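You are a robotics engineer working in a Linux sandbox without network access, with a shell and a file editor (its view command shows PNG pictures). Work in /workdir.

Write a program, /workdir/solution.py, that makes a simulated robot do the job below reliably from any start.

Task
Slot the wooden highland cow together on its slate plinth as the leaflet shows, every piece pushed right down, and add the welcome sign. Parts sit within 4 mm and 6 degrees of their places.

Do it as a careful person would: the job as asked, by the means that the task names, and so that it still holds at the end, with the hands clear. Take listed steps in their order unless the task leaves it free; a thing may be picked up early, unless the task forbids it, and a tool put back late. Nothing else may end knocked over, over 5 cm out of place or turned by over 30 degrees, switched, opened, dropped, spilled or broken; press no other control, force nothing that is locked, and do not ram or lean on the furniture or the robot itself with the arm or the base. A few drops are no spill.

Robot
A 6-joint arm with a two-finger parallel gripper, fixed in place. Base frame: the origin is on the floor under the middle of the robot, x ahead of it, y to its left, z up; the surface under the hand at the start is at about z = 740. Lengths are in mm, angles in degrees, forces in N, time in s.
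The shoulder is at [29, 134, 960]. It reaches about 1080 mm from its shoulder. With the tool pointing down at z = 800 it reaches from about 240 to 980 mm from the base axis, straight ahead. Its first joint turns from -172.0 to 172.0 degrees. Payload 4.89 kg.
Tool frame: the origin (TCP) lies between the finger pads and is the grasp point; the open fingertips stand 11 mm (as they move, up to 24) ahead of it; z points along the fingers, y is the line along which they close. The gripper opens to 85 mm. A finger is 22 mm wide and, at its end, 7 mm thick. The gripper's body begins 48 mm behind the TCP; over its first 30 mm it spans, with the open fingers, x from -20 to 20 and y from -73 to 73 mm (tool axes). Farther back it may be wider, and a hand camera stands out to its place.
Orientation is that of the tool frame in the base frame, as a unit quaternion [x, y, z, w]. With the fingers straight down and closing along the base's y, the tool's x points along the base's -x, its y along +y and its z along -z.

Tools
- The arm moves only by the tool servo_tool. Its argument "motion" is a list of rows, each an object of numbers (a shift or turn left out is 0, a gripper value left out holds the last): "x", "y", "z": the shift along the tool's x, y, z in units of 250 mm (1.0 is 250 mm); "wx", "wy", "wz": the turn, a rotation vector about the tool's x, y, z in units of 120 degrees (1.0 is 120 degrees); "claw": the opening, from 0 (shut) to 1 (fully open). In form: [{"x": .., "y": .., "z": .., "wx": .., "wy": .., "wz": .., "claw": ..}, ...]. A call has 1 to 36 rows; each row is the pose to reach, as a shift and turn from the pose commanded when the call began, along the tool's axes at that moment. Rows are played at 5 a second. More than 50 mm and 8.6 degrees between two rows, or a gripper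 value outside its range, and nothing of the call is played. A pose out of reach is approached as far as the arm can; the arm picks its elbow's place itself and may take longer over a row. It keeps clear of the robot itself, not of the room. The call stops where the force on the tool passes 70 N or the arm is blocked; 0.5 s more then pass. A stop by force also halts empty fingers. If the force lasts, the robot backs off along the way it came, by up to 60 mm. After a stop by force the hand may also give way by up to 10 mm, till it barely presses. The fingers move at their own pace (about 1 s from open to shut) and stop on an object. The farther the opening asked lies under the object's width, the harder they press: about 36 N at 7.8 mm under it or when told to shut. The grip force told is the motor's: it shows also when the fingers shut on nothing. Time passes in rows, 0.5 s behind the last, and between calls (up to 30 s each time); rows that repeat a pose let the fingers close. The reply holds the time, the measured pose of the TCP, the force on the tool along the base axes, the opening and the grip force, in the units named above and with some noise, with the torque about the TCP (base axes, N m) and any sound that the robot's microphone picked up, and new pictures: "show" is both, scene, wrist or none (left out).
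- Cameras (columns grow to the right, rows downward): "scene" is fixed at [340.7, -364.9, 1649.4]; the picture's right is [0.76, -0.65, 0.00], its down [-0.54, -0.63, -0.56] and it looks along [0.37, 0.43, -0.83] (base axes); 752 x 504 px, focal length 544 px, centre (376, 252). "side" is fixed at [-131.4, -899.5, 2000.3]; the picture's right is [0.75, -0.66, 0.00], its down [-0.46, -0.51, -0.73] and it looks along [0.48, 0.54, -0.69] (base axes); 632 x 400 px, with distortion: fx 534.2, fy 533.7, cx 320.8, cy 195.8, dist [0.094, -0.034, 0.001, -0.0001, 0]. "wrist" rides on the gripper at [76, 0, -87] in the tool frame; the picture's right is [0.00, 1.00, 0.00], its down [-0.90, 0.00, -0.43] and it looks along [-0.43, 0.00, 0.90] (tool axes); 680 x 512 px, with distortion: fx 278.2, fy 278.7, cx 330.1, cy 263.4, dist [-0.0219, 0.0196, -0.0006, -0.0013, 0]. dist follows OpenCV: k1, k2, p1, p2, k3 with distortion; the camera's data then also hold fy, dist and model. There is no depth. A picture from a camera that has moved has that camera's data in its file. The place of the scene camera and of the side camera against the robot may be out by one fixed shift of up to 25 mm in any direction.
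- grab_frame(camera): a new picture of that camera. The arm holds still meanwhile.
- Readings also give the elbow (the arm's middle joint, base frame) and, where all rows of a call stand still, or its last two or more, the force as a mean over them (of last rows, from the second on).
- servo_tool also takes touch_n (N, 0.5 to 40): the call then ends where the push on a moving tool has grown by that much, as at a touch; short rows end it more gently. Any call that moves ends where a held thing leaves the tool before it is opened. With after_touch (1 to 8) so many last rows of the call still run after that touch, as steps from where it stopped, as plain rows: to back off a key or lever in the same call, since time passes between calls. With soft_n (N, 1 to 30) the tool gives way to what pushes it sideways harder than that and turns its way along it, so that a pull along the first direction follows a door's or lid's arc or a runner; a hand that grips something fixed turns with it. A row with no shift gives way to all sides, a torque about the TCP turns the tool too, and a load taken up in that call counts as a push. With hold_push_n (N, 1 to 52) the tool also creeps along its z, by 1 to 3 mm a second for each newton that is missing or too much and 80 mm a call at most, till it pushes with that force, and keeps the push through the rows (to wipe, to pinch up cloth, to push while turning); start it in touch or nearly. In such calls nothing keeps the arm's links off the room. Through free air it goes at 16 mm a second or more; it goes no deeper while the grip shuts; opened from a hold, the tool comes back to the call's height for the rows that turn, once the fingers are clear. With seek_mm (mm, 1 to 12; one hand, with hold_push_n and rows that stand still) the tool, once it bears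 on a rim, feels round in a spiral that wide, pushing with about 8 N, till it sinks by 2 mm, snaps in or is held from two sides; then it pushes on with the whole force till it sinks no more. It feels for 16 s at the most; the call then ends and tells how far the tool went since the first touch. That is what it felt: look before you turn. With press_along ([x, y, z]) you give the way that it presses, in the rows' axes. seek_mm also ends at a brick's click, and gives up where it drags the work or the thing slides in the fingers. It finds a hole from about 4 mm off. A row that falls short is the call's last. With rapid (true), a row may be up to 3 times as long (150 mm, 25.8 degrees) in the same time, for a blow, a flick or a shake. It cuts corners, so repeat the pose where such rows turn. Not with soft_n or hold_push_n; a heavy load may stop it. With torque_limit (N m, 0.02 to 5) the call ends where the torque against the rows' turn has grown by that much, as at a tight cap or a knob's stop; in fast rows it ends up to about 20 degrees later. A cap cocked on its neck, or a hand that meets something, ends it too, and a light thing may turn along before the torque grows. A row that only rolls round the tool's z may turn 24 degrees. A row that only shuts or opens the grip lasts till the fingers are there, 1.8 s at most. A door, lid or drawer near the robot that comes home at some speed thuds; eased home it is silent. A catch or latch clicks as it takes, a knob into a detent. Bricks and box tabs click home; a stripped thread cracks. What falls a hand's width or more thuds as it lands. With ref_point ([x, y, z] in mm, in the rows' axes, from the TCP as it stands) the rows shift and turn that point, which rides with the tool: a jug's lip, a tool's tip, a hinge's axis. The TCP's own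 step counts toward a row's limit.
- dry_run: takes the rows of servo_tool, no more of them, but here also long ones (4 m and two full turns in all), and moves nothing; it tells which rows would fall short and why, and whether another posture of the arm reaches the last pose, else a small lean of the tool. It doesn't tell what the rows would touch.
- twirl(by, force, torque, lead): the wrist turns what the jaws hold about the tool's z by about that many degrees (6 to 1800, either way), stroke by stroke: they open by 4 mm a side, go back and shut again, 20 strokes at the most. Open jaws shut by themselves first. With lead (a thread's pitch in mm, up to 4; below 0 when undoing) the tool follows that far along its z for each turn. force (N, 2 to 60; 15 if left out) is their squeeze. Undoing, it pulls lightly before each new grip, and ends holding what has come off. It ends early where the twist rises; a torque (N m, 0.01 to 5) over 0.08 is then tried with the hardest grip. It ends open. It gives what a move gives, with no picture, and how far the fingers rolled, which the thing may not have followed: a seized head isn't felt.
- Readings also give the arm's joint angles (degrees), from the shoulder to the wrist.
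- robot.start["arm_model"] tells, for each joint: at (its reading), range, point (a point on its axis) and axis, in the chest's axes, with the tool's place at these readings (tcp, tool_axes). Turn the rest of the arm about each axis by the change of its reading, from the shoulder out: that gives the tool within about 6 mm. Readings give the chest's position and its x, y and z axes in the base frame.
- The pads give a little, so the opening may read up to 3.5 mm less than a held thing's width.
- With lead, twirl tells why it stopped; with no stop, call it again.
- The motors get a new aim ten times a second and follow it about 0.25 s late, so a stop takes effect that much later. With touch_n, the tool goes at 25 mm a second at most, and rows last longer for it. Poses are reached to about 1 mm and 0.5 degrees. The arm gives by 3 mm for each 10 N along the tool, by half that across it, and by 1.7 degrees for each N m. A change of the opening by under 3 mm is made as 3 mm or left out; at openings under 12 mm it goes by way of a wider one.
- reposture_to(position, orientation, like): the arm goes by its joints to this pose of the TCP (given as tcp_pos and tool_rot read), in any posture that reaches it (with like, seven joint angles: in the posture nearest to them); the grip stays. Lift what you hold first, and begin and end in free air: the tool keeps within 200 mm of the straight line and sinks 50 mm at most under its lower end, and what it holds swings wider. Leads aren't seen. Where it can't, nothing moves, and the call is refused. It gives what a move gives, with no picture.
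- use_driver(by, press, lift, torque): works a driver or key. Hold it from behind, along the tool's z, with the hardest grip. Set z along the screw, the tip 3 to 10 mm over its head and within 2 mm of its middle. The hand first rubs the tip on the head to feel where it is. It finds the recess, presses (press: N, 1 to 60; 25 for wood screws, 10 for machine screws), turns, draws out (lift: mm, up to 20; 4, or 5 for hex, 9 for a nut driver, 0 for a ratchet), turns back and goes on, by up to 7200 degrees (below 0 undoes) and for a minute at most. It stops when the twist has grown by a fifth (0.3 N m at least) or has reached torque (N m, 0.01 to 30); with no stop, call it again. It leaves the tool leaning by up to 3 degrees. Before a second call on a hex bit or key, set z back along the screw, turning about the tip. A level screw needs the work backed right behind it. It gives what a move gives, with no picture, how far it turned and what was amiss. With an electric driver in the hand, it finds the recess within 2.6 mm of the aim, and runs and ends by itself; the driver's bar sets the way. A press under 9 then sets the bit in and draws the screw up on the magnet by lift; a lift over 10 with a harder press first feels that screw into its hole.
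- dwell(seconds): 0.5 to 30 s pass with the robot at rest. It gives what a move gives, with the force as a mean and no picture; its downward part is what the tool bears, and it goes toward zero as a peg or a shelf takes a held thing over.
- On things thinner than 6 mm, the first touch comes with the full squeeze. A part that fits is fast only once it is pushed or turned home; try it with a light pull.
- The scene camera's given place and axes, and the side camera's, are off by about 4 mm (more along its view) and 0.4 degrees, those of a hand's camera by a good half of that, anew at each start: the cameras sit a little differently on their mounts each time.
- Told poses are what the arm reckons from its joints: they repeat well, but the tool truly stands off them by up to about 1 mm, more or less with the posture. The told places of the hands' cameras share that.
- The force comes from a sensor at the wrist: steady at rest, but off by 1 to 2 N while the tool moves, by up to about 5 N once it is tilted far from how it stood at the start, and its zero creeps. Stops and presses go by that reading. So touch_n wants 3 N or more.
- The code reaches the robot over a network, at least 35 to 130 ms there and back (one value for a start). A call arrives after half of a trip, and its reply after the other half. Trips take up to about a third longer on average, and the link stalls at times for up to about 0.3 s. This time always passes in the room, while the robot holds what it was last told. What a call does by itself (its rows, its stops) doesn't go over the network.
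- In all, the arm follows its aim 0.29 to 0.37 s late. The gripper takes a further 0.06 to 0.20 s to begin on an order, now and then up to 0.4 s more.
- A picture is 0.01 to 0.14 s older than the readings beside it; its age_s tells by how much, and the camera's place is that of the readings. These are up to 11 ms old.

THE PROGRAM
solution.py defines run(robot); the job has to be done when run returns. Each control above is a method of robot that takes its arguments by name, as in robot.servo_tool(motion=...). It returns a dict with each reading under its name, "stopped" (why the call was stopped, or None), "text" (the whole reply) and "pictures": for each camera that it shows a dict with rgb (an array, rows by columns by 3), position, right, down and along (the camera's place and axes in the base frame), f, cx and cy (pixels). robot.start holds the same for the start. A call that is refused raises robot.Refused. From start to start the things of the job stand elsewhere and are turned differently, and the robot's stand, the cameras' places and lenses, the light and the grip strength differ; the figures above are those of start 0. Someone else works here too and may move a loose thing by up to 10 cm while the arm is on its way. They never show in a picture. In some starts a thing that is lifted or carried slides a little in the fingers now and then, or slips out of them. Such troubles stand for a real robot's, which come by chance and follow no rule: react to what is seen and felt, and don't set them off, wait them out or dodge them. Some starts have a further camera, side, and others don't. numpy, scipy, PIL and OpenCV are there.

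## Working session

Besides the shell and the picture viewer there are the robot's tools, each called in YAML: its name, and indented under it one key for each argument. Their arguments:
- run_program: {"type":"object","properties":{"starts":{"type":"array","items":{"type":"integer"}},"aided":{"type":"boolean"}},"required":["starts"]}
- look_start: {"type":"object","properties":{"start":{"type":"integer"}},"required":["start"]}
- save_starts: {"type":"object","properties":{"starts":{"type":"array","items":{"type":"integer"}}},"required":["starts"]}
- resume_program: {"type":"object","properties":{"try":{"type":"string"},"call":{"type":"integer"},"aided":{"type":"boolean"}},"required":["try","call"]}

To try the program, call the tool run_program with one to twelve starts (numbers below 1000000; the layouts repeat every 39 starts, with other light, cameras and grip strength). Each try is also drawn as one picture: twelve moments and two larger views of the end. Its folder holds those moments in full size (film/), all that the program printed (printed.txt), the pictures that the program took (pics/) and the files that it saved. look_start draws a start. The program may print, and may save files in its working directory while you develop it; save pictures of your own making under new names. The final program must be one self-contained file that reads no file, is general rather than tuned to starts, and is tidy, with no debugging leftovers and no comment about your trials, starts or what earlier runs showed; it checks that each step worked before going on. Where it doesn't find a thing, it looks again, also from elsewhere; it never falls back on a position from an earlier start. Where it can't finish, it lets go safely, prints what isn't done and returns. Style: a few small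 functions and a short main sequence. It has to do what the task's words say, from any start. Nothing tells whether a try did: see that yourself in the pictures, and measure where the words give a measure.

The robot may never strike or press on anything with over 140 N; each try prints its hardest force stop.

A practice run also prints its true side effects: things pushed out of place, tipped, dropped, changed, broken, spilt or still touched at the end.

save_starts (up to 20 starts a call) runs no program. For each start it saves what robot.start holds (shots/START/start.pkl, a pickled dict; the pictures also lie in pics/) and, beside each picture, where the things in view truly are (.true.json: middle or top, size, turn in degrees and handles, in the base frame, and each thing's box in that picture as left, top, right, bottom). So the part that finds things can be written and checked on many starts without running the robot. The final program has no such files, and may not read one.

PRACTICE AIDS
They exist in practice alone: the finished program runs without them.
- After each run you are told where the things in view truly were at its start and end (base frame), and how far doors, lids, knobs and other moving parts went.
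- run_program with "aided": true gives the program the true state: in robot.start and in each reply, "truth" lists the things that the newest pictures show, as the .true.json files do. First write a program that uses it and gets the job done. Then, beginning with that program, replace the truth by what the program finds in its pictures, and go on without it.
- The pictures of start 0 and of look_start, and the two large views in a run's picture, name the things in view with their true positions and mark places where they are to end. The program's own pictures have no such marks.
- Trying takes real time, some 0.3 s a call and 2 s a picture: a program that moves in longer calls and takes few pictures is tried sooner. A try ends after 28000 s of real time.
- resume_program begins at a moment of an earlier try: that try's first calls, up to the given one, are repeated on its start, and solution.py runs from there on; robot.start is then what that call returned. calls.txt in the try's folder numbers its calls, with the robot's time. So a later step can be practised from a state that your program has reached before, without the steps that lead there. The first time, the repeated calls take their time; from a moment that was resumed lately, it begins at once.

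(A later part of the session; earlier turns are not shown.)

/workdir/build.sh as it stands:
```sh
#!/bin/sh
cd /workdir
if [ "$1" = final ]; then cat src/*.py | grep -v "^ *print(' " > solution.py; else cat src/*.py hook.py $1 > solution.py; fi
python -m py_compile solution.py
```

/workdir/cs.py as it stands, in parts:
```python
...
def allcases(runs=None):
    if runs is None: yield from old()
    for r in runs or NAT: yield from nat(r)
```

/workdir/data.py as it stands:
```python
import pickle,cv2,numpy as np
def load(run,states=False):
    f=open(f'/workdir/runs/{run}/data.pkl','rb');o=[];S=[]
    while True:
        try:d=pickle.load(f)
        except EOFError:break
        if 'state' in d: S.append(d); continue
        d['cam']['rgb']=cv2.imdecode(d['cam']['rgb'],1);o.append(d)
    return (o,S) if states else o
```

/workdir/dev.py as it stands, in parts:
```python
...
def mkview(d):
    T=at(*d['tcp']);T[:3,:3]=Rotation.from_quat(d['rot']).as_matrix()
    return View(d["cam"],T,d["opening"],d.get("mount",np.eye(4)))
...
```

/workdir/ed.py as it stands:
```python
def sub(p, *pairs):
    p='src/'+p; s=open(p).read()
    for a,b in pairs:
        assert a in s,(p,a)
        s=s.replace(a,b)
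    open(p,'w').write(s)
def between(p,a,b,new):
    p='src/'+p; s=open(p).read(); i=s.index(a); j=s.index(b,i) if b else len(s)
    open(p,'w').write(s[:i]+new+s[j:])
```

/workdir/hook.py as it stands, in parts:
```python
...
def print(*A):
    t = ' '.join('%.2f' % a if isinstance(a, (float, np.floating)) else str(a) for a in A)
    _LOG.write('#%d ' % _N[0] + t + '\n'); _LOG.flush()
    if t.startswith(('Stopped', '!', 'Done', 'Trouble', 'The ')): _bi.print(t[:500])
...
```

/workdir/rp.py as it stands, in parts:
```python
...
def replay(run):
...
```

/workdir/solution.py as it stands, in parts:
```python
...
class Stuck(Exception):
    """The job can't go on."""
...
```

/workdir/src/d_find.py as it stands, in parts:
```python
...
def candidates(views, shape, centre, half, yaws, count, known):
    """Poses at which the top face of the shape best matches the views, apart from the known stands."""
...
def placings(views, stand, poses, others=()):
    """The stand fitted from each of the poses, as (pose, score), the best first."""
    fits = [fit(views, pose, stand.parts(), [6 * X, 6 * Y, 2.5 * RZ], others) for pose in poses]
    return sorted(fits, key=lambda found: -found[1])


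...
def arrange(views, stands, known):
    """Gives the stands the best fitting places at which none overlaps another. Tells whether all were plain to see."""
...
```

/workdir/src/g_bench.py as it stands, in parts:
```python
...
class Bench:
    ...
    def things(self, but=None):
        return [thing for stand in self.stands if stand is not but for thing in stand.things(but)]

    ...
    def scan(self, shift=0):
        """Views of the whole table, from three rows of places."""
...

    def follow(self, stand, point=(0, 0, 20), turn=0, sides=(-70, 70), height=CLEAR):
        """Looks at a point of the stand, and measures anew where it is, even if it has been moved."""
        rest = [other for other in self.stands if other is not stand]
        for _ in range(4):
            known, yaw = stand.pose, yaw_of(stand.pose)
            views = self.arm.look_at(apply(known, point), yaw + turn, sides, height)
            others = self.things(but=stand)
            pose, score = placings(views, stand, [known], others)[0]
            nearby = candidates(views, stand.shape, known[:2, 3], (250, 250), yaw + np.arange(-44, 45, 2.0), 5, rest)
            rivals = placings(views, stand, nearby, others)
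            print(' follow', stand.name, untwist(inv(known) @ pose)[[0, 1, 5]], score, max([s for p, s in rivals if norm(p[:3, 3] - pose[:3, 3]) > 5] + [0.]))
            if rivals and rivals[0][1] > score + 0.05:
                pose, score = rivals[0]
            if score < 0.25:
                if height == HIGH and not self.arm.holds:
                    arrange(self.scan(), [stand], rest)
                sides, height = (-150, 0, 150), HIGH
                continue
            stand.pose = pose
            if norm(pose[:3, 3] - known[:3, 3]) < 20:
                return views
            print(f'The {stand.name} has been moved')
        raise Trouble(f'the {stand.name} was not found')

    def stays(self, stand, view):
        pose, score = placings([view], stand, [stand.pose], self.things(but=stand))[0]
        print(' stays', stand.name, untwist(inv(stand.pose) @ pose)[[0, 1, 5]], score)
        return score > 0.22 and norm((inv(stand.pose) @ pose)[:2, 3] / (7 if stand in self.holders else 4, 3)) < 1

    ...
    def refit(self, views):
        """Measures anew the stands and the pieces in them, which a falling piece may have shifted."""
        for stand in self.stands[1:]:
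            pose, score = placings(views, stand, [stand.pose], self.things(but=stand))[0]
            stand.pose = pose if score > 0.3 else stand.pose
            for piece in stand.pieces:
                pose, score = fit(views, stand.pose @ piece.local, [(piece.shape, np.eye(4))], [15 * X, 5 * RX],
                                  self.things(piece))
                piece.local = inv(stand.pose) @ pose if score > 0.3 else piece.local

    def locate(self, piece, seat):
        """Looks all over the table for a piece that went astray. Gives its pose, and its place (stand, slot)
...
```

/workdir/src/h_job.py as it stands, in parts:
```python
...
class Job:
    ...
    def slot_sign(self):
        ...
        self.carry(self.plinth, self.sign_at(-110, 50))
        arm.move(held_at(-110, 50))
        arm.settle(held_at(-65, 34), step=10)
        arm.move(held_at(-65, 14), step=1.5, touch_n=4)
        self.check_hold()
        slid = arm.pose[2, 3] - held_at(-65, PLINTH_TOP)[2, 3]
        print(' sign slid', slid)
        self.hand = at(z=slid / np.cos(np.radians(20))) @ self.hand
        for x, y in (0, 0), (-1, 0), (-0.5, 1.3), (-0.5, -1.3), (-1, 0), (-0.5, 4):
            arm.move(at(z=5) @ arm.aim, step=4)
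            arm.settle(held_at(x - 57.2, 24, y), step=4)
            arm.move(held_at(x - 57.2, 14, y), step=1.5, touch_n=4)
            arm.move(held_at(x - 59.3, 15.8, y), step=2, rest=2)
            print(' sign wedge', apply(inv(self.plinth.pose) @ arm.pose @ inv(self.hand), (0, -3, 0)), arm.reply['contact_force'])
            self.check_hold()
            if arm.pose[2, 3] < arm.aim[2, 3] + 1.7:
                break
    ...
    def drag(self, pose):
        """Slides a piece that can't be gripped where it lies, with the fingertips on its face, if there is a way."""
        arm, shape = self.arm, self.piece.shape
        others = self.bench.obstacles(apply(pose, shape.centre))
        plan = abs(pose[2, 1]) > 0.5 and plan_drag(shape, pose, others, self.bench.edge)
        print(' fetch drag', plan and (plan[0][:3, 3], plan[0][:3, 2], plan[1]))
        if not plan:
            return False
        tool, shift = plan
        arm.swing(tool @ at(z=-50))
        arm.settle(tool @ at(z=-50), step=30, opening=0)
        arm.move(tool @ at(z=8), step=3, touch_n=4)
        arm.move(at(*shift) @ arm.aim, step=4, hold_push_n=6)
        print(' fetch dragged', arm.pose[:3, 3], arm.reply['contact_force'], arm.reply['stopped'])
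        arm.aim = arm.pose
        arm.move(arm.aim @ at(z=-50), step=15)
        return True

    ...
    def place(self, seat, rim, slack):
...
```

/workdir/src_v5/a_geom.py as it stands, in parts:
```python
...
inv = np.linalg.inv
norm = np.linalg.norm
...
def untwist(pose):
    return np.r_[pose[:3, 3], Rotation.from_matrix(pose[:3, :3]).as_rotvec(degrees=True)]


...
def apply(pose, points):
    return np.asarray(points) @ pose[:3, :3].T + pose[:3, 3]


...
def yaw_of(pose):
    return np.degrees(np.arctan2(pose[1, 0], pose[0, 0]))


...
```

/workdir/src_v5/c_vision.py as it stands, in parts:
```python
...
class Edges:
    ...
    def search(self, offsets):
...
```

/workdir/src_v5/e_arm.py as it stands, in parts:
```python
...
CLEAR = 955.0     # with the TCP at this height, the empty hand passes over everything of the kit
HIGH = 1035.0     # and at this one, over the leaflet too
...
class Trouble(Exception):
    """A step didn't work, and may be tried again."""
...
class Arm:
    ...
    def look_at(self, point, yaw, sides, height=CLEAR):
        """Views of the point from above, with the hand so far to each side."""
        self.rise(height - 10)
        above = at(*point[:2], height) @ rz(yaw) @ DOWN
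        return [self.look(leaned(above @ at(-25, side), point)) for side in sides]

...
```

```bash
cd /workdir && python - <<'E'
import glob,re
for f in sorted(glob.glob('runs/04[23]*/log.txt')+glob.glob('runs/037*/log.txt')):
    out=[];pl=''
    for l in open(f):
        if m:=re.search(r'tip (-?\d+)',l): tip=m[1]
        if m:=re.search(r'measure sign \[ *(\S+) +(\S+?) *\]',l): ms=m[1]
        if m:=re.search(r'sign slid (\S+)',l): out.append(f'| tip {tip} x {ms} slid {m[1]}:')
        if m:=re.search(r'sign wedge \[ *(\S+) +(\S+) +(\S+?) *\] \[(\S+), (\S+), (\S+)\]',l): out.append(f'y{float(m[2]):.1f}z{float(m[3]):.1f}fy{m[5]}')
        if m:=re.search(r'seat sign \[ *(\S+) +(\S+) ',l): out.append(f'seat {m[1]}')
    print(f[5:17],*out)
E
```

```text
037_start101 | tip 0 x -0.21 slid -0.26: seat -0.18
037_start104 | tip 0 x -0.15 slid -0.36: seat 0.4
037_start107 | tip 20 x 0.12 slid 2.74: seat -0.6
037_start111
037_start112 | tip 29 x -0.03 slid 3.24: seat 0.13
037_start113 | tip 17 x -0.06 slid 1.64: seat 0.27
037_start114 | tip 0 x -0.64 slid -0.56: seat 0.47
037_start115 | tip 3 x -0.12 slid -0.36: seat -0.54
037_start116
037_start117 | tip 0 x -0.17 slid -0.76: seat -0.17
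037_start118 | tip 25 x -0.03 slid 2.64: seat -0.56
037_start119 | tip 22 x 0.15 slid 2.84: seat 0.56
042_start159 | tip 0 x -0.04 slid -0.76: y-0.1z17.7fy0.7 y0.0z16.1fy1.4 seat -0.23
042_start160 | tip 0 x 0.09 slid -0.36: y-0.3z16.0fy-1.5 seat -0.07
042_start161 | tip 10 x -0.03 slid 1.34: y0.4z16.1fy-0.9 seat 0.03
042_start162 | tip 10 x 0.24 slid 2.14: y0.0z17.0fy0.0 seat -0.1
042_start163 | tip 0 x 0.03 slid -0.06: y-0.2z16.0fy2.1 seat -0.24
042_start164 | tip 0 x 0.02 slid -0.46: y-0.3z16.3fy-0.9 seat 0.5
042_start165
042_start166 | tip 20 x -0.08 slid 2.94: y0.4z16.9fy-0.3 seat 0.08
042_start167 | tip 7 x -0.19 slid 1.74: y-0.1z16.2fy-0.5 seat -0.2
042_start172 | tip 1 x -0.24 slid -0.36: y0.1z16.1fy-0.1 seat 0.47
042_start173 | tip 6 x 0.06 slid 0.34: y0.0z15.9fy0.0 seat -0.32
042_start174 | tip 0 x -0.37 slid -0.56: y0.1z19.0fy-0.8 y0.1z16.3fy-0.2 seat -0.13
043_start165 | tip 2 x 0.04 slid -0.06: y0.1z16.9fy0.7 seat -0.32
043_start173 | tip 0 x 2.81 slid -1.06: y-0.0z17.9fy-0.8 y0.2z18.2fy-0.6 y0.7z18.5fy-0.7 y-1.1z18.4fy2.3 y-0.0z17.6fy-0.3 seat -0.52
043_start197 | tip 22 x -0.05 slid 2.14: y0.1z18.1fy0.2 y-0.0z18.2fy2.2 y0.9z18.0fy-0.1 y-0.4z18.9fy2.4 y-0.2z18.4fy1.8 y4.0z18.9fy-0.2 | tip 0 x 2.38 slid 5.74: y0.0z19.1fy-0.4 y-0.1z19.7fy-0.8 y1.3z18.0fy-0.5 y-1.3z17.8fy-0.2 y0.2z17.8fy-1.5 y3.9z18.7fy-0.9 | tip 0 x 1.96 slid -0.76: y0.1z18.7fy-1.7 y-0.0z18.5fy-1.6 y1.3z18.9fy-0.3 y-1.1z16.6fy-0.8 seat -0.01
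043_start205 | tip 20 x -0.18 slid 3.44: y-0.0z16.1fy-0.9 seat 1.1
043_start214 | tip 3 x 0.01 slid 0.14: y0.1z17.8fy-2.0 seat 0.18
043_start215 | tip 0 x 0.01 slid 0.04: y-0.2z18.9fy0.4 y-0.3z17.1fy-0.1 seat 0.35
043_start216 | tip 23 x -0.02 slid 2.64: y0.7z16.1fy2.1 seat 0.85
043_start217 | tip 34 x 0.05 slid 3.64: y-0.2z18.5fy1.4 y0.3z17.6fy0.8 seat 0.36
043_start220
043_start227 | tip 28 x 0.15 slid 2.74: y0.1z16.2fy-0.7 seat -0.07
043_start229 | tip 29 x -0.15 slid 2.94: y0.8z17.7fy3.4 seat -0.09
043_start233 | tip 34 x -0.16 slid 2.74: y0.1z15.6fy-0.1 seat -0.02
```

```bash
cd /workdir && python - <<'E'
from ed import *
between('g_bench.py','    def follow','    def stays','''    def rest(self, stand):
        return [other for other in self.stands if other is not stand]

    def search(self, views, stand):
        """The stand's pose and its score: about where it was, unless the views show it plainly better nearby."""
        known, others, yaws = stand.pose, self.things(but=stand), yaw_of(stand.pose) + np.arange(-44, 45, 2.0)
        nearby = candidates(views, stand.shape, known[:2, 3], (250, 250), yaws, 5, self.rest(stand))
        fits = placings(views, stand, [known], others) + placings(views, stand, nearby, others)
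        print(' follow', stand.name, untwist(inv(known) @ fits[0][0])[[0, 1, 5]], fits[0][1], max([s for p, s in fits if norm(p[:3, 3] - fits[0][0][:3, 3]) > 5] + [0.]))
        return max(fits, key=lambda found: found[1] + 0.05 * (found is fits[0]))

    def follow(self, stand, point=(0, 0, 20), turn=0, sides=(-70, 70), height=CLEAR):
        """Looks at a point of the stand, and measures anew where it is, even if it has been moved."""
        for _ in range(4):
            known = stand.pose
            views = self.arm.look_at(apply(known, point), yaw_of(known) + turn, sides, height)
            pose, score = self.search(views, stand)
            if score < 0.25:
                if height == HIGH and not self.arm.holds:
                    arrange(self.scan(), [stand], self.rest(stand))
                sides, height = (-150, 0, 150), HIGH
                continue
            stand.pose = pose
            if norm(pose[:3, 3] - known[:3, 3]) < 20:
                return views
            print(f'The {stand.name} has been moved')
        raise Trouble(f'the {stand.name} was not found')

''')
sub('g_bench.py',
('''            pose, score = placings(views, stand, [stand.pose], self.things(but=stand))[0]
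            stand.pose = pose if score > 0.3 else stand.pose
''','''            pose, score = self.search(views, stand)
            stand.pose = pose if score > 0.3 else stand.pose
'''))
sub('h_job.py',('(-0.5, 1.3), (-0.5, -1.3), (-1, 0), (-0.5, 4):','(-0.5, -1.3), (-0.5, 1.3), (-1, 0), (-0.5, -3), (-0.5, 4):'))
E
cat cs.py | head -50
```

```text
"""All locate cases: yields dict(name, job, V (raw view dicts), O, seat, truth centre or None)."""
from dev import *
import drops2
def nat(run):
    D,S=data.load(run,True); O=D[:18]
    for s in S:
        st=s['state']; V=[d for d in D if d['call']>s['call']][:18]
        class R: start=dict(tcp_pos=[0,0,0],tool_rot=[0,1,0,0])
        job=Job(R); b=job.bench
        for x,(n,pose,ps) in zip(b.stands,st['stands']):
            x.pose=pose; x.pieces=[]
            for a,sl,l in ps: Piece(a,x,sl).local=l
        b.edge=st['edge']; job.piece=Piece(st['name'],b.stands[st['home'][0]],st['home'][1]); job.piece.leave()
        known=[(p.name,x.pose@p.local) for x in b.stands for p in x.pieces]
        T={tuple(np.round(t['centre'])):t for v in V for t in v['truth'] or [] if NAMES.get(t['name'],t['name'])==st['name']}
        T=[t for t in T.values() if not any(n==st['name'] and norm(p[:2,3]-t['centre'][:2])<8 for n,p in known)]
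        for o in O: o['mount']=V[0]['mount']
        M=[d for d in D if d['call']<=s['call'] and 'measure' in d['tag']][-2:]
        yield dict(name=st['name'],job=job,V=V,O=O,M=M,seat=st['seat'],truth=T[0] if T else None,id='%s#%d'%(run.replace('_start','/'),s['call']))
def old():
    for i,d in enumerate(drops2.cases()):
        job=drops2.job_of(d); D=None
        yield dict(name=d['name'],job=job,V=d['views'][:18],O=d['old'][:18],M=d['old'][:18],seat=d['seat'],truth=d['truth'],id='old%d'%i)
NAT=['035_start%d'%s for s in (102,103,105,106,110)]
def allcases(runs=None):
    if runs is None: yield from old()
    for r in runs or NAT: yield from nat(r)
```

```bash
cd /workdir && cat > t_loc.py <<'E'
from cs import *
import dev,builtins
dev.print=lambda *a,**k: builtins.print(*a) if a[0]==' locate' or 'holder' in str(a[1]) else None
for c in allcases(sys.argv[1:]):
    b=c['job'].bench; p=c['job'].piece
    b.first_scan=[mkview(d) for d in c['O']]
    for v in b.first_scan: v.slopes.clear()
    b.scan=lambda *a:[mkview(d) for d in c['V']]
    b.arm.look_at=lambda *a:[]
    if c['M']: p.colour=None
    t=time.time()
    try: pose,place=b.locate(p,c['seat']); r=(np.int32(apply(pose,p.shape.centre)),place and place[0].name)
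    except Stuck as e: r=e
    print(c['id'],c['name'],r,'truth',c['truth'] and c['truth']['centre'],'%ds'%(time.time()-t),flush=True)
E
(python t_loc.py 043_start220 043_start233 > /tmp/a1.txt 2>&1 & python t_loc.py 043_start173 043_start197 > /tmp/a2.txt 2>&1; wait); cut -c1-200 /tmp/a1.txt /tmp/a2.txt
```

```text
 follow backbone's holder [ 0.66386767  2.97162126 -1.26268677] 0.8501611465456449 0.48828360440561913
 follow sign's holder [ 1.20365121 -5.78791614  1.97787606] 0.3311264374169928 0.396385116112672
 locate sign [1004 -221  764] 0.53 sign's holder | [833  51 764] 0.22 plinth | [833  51 764] 0.22 plinth | up -0.02
043/220#333 sign (array([1004, -221,  764], dtype=int32), "sign's holder") truth [1005.0, -223.0, 765.0] 38s
 follow backbone's holder [-0.02061462 -0.01144229 -0.02902769] 0.5191437132165603 0.20870763504129877
 follow sign's holder [ 0.08306898 -0.13242038  0.0695669 ] 0.6442712793193374 0.29553974256785664
 locate legs [ 903 -320  793] 0.43 rack | [ 939 -103  793] 0.10 plinth | [ 939 -103  793] 0.10 plinth | up -0.09
043/233#55 legs (array([ 903, -320,  793], dtype=int32), 'rack') truth [903.0, -320.0, 790.0] 35s
 follow backbone's holder [ 0.87814331  4.25398722 -0.70222921] 0.7229603336238349 0.4522110741914449
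 follow sign's holder [-0.31435149 -2.34718712 -0.42262176] 0.8239071944413933 0.4640749517613012
 locate sign [769  92 743] 0.75 None | [769  92 743] 0.71 None | [832  98 764] 0.22 plinth | [ 969 -176  764] 0.15 sign's holder | up -1.00
043/173#351 sign (array([769,  92, 743], dtype=int32), None) truth [771.0, 94.0, 743.0] 37s
 follow backbone's holder [ 0.03019572 -0.09502642 -0.02736131] 0.7829839468614582 0.46457408408692136
 follow sign's holder [ 0.00385999 -0.02408189  0.005102  ] 0.8060899427883377 0.46911778415741723
 locate sign [661  99 743] 0.72 None | [661  99 743] 0.67 None | [832  95 764] 0.23 plinth | [ 969 -172  764] 0.15 sign's holder | up -1.00
043/173#390 sign (array([661,  99, 743], dtype=int32), None) truth [662.0, 101.0, 743.0] 35s
 follow backbone's holder [ 0.1276439  -0.02565027 -0.05891669] 0.5441272611490081 0.26966699063286453
 follow sign's holder [ 0.07812595 -0.19881456  0.03248782] 0.6501939569718451 0.27490614360869386
 locate legs [ 809 -389  793] 0.42 rack | [902 -56 810] 0.16 None | [ 887 -157  793] 0.09 plinth | up 0.03
043/197#55 legs (array([ 809, -389,  793], dtype=int32), 'rack') truth [810.0, -390.0, 791.0] 25s
```

```bash
cd /workdir && python - <<'E'
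from ed import *
sub('h_job.py',
('''        if not plan:
            raise Stuck('a piece lies where it can not be gripped')
''','''        if not plan:
            raise (Trouble if self.misses < 3 else Stuck)('a piece lies where it can not be gripped')
'''))
E
./build.sh final && wc -l solution.py && awk 'length>120' solution.py; python -m pyflakes solution.py 2>&1 | head; grep -n "print(" solution.py; grep -n -i "truth\|open(\|pickle\|start [0-9]\|trial" solution.py; sed -n '/^def overlap/,/^def identify/p;/^class Bench/,/def stays/p' solution.py
```

```text
1483 solution.py
python3.13: No module named pyflakes
1044:            print(f'The {stand.name} has been moved')
1453:                print(f'Trouble with the {name}: {trouble}')
1477:        print('Done')
1479:        print(f'Stopped, as {reason}. Not done:', ', '.join(name for name, *_ in steps))
1483:        print(f'The hand could not be taken clear: {reason}')
def overlap(a, pose_a, b, pose_b):
    return a.covers(pose_a, apply(pose_b, b.shape.points[::6]), -5).any()


def arrange(views, stands, known):
    """Gives the stands the best fitting places at which none overlaps another. Tells whether all were plain to see."""
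    others, options = [thing for stand in known for thing in stand.things()], []
    for stand in stands:
        poses = candidates(views, stand.shape, (850, 0), (330, 700), np.arange(-90, 90, 2.0), 10, known)
        poses += [pose @ rz(180) for pose in poses]
        options.append(placings(views, stand, [pose for pose in poses if pose[:3, 0] @ stand.way >= 0], others))
    for choice in sorted(itertools.product(*options), key=lambda choice: -sum(score for _, score in choice)):
        placed = [(stand, pose) for stand, (pose, _) in zip(stands, choice)]
        if not any(overlap(*a, *b) for a, b in itertools.permutations(placed + [(s, s.pose) for s in known], 2)):
            if min(score for _, score in choice) < 0.3:
                break
            for stand, pose in placed:
                stand.pose = pose
            return True
    return False


def identify(views, racks, names):
class Bench:
    """What is known of the things on the table, and the ways to look at them."""

    def __init__(self, arm):
        self.arm, self.edge, self.first_scan = arm, None, []
        self.plinth = Stand('plinth', PLINTH)
        self.racks = [rack(6), rack(7)]
        self.holders = [Stand("backbone's holder", holder(170, 44, [0])),
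                        Stand("sign's holder", holder(120, 44, [0]), way=-Y)]
        self.stands = [self.plinth, *self.racks, *self.holders]
        for name, stand, x in zip(LONG, self.holders, (5, 0)):
            Piece(name, stand, at(x, 0, FOOT))

    def things(self, but=None):
        return [thing for stand in self.stands if stand is not but for thing in stand.things(but)]

    def skyline(self):
        return max(pose[2, 3] + shape.points[:, 2].max() for shape, pose in self.things())

    def obstacles(self, near):
        """Points all through the things, the table and the place of the leaflet, round about a point."""
        table = level_grid(near[:2], (200, 200), TABLE)[::2, ::2].reshape(-1, 3)
        inward = apply(inv(self.edge), table)[:, 0]
        front = [table[np.abs(inward + 2) < 4] - (0, 0, depth) for depth in (6, 12, 20, 40)]
        leaflet = [(175 + 0.4 * z, y, 120 + z) for y in range(-300, 301, 20) for z in range(0, 150, 20)]
        points = np.vstack([shape.body(pose) for shape, pose in self.things()] + [apply(self.plinth.pose, leaflet)])
        return np.vstack([points[norm(points - near, axis=1) < 380], table[inward > -6], *front])

    def scan(self, shift=0):
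        """Views of the whole table, from three rows of places."""
        self.arm.unwind()
        self.arm.move(opening=85)
        views = [self.arm.look(leaned(at(x, y, HIGH) @ at(shift, shift) @ rz(yaw) @ DOWN))
                 for x, first, last, yaw in ((830, -390, 480, 90), (960, 420, -450, 0), (650, -510, 360, -90))
                 for y in np.linspace(first, last, 6)]
        self.arm.unwind()
        return views

    def find_plinth(self, views):
        """Finds the plinth, and calibrates the camera on it. Tells whether that worked."""
        plinth = self.plinth
        if not arrange(views, [plinth], []):
            return False
        near = [self.arm.look(leaned(plinth.pose @ at(z=z) @ rz(yaw) @ DOWN))
                for z, yaw in ((280, 90), (170, 90), (170, 0), (170, -90), (280, 0))]
        return calibrate(near, plinth, self.arm.mount)

    def find_edge(self, views):
        """The table's front edge, before the plinth."""
        fits = [fit(views, self.plinth.pose @ at(x), [(RIM, np.eye(4))], [15 * X, 2 * RZ])
                for x in range(-330, -120, 20)]
        self.edge = max(fits, key=lambda found: found[1])[0]

    def survey(self, names):
        """Finds the stands, and which of the named pieces is where in the racks."""
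        self.first_scan = self.scan()
        for shift in 0, -60, 30:
            views = self.scan(shift) if shift else self.first_scan
            if (self.find_plinth(views) and arrange(views, self.racks, [self.plinth])
                    and arrange(views, self.holders, [self.plinth, *self.racks])):
                break
        else:
            raise Stuck('the kit was not found')
        self.find_edge(views)
        for view in self.first_scan:
            view.slopes.clear()     # from now on these views are only compared with
        views = [view for stand in self.racks for view in self.follow(stand, sides=(-130, 0, 130), height=980)]
        identify(views, self.racks, names)

    def rest(self, stand):
        return [other for other in self.stands if other is not stand]

    def search(self, views, stand):
        """The stand's pose and its score: about where it was, unless the views show it plainly better nearby."""
        known, others, yaws = stand.pose, self.things(but=stand), yaw_of(stand.pose) + np.arange(-44, 45, 2.0)
        nearby = candidates(views, stand.shape, known[:2, 3], (250, 250), yaws, 5, self.rest(stand))
        fits = placings(views, stand, [known], others) + placings(views, stand, nearby, others)
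        return max(fits, key=lambda found: found[1] + 0.05 * (found is fits[0]))

    def follow(self, stand, point=(0, 0, 20), turn=0, sides=(-70, 70), height=CLEAR):
        """Looks at a point of the stand, and measures anew where it is, even if it has been moved."""
        for _ in range(4):
            known = stand.pose
            views = self.arm.look_at(apply(known, point), yaw_of(known) + turn, sides, height)
            pose, score = self.search(views, stand)
            if score < 0.25:
                if height == HIGH and not self.arm.holds:
                    arrange(self.scan(), [stand], self.rest(stand))
                sides, height = (-150, 0, 150), HIGH
                continue
            stand.pose = pose
            if norm(pose[:3, 3] - known[:3, 3]) < 20:
                return views
            print(f'The {stand.name} has been moved')
        raise Trouble(f'the {stand.name} was not found')

    def stays(self, stand, view):
```

```bash
cd /workdir && for f in runs/043_*/log.txt; do grep -h "arrange\|mount" $f | sed 's/#[0-9]* *//; s/arrange //; s/\[[-0-9, ]*\], //g; s/.s holder//g' | tr '\n' ' ' | cut -c1-220; echo; done
```

```text
('plinth', 0.68) ('rack', 0.49) ('rack', 0.45) ("backbone", 0.43) ("sign", 0.48) plinth [891.19  49.85] -0.00 mount [0.47 0.63 0.15 0.17 0.04 0.04] 

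('plinth', 0.53) ('rack', 0.53) ('rack', 0.5) ("backbone", 0.49) ("sign", 0.67) plinth [888.77  98.45] -0.16 mount [-1.53 -0.43  0.08  0.02  0.02  0.04] 

('plinth', 0.38) ('rack', 0.49) ('rack', 0.54) ("backbone", 0.55) ("sign", 0.66) plinth [888.79 -99.5 ] -0.03 mount [-0.8   2.04  2.81  0.03 -0.01  0.01] 

('plinth', 0.4) ('rack', 0.36) ('rack', 0.39) ("backbone", 0.4) ("sign", 0.51) plinth [940.7   50.26] -0.38 mount [-1.17 -2.85 -1.62  0.17  0.07  0.04] 

('plinth', 0.43) ('rack', 0.55) ('rack', 0.52) ("backbone", 0.52) ("sign", 0.55) plinth [790.53  50.26] -0.19 mount [ 0.88  2.88  0.57 -0.01  0.12  0.05] 

('plinth', 0.6) ('rack', 0.55) ('rack', 0.5) ("backbone", 0.45) ("sign", 0.59) plinth [840.73  48.65] -0.23 mount [-0.28  1.33  1.02  0.06  0.14  0.08] 

('plinth', 0.71) ('rack', 0.53) ('rack', 0.5) ("backbone", 0.54) ("sign", 0.57) plinth [939.78   0.38] -0.17 mount [ 1.96  0.34 -0.75  0.   -0.11  0.06] 

('plinth', 0.57) ('rack', 0.56) ('rack', 0.53) ("backbone", 0.5) ("sign", 0.61) plinth [840.36 -99.05] -0.04 mount [ 0.05  0.14 -2.44  0.02 -0.01 -0.  ] 

('plinth', 0.44) ('rack', 0.57) ('rack', 0.51) ("backbone", 0.52) ("sign", 0.58) plinth [890.01  50.5 ] 0.01 mount [ 0.68  0.99 -0.42 -0.26 -0.18 -0.08] 

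('plinth', 0.39) ('rack', 0.49) ('rack', 0.49) ("backbone", 0.45) ("sign", 0.65) plinth [890.32 -50.2 ] 0.15 mount [-0.99 -0.3  -2.46 -0.31  0.48  0.22] 

('plinth', 0.43) ('rack', 0.48) ('rack', 0.45) ("backbone", 0.45) ("sign", 0.57) plinth [889.65 -49.35] 0.18 mount [ 2.11 -1.87  2.98  0.07 -0.03 -0.06] 

('plinth', 0.51) ('rack', 0.47) ('rack', 0.48) ("backbone", 0.52) ("sign", 0.65) plinth [941.31 -50.64] 0.06 mount [-2.34 -1.33 -1.61  0.19 -0.01  0.18] 
```

```bash
cd /workdir && python - <<'E'
from ed import *
sub('g_bench.py',
('''        if not arrange(views, [plinth], []):
''','''        if not (arrange(views[:6], [plinth], []) or arrange(views, [plinth], [])):      # one row's views agree best
'''))
sub('d_find.py',('for _, score in choice) < 0.3:','for _, score in choice) < 0.25:'))
E
cat > t_sv.py <<'E'
from rp import *
import dev,builtins,gc
out=[]
dev.print=lambda *a,**k: out.extend(a[1:]) if a[0]==' arrange' else None
for r in sys.argv[1:]:
    out.clear(); job,D=replay(r); print(r,[(o[1],o[2]) for o in out],flush=True); del job,D; gc.collect()
E
(python t_sv.py 043_start205 043_start197 > /tmp/a1.txt 2>&1 & python t_sv.py 043_start227 043_start214 > /tmp/a2.txt 2>&1; wait); cat /tmp/a1.txt /tmp/a2.txt; ./build.sh final; awk 'length>120' solution.py; cp solution.py final_044.py
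```

```text
043_start205 [([939, 53], 0.76), ([896, 318], 0.36), ([866, -239], 0.39), ([1012, 288], 0.4), ([1029, -196], 0.51)]
043_start197 [([888, -102], 0.81), ([850, 202], 0.49), ([808, -388], 0.54), ([980, 224], 0.55), ([966, -344], 0.66)]
043_start227 [([892, -50], 0.74), ([800, 267], 0.49), ([760, -375], 0.49), ([983, 277], 0.45), ([996, -355], 0.65)]
043_start214 [([792, 47], 0.82), ([709, 391], 0.55), ([737, -236], 0.52), ([849, 300], 0.52), ([955, -210], 0.55)]
```

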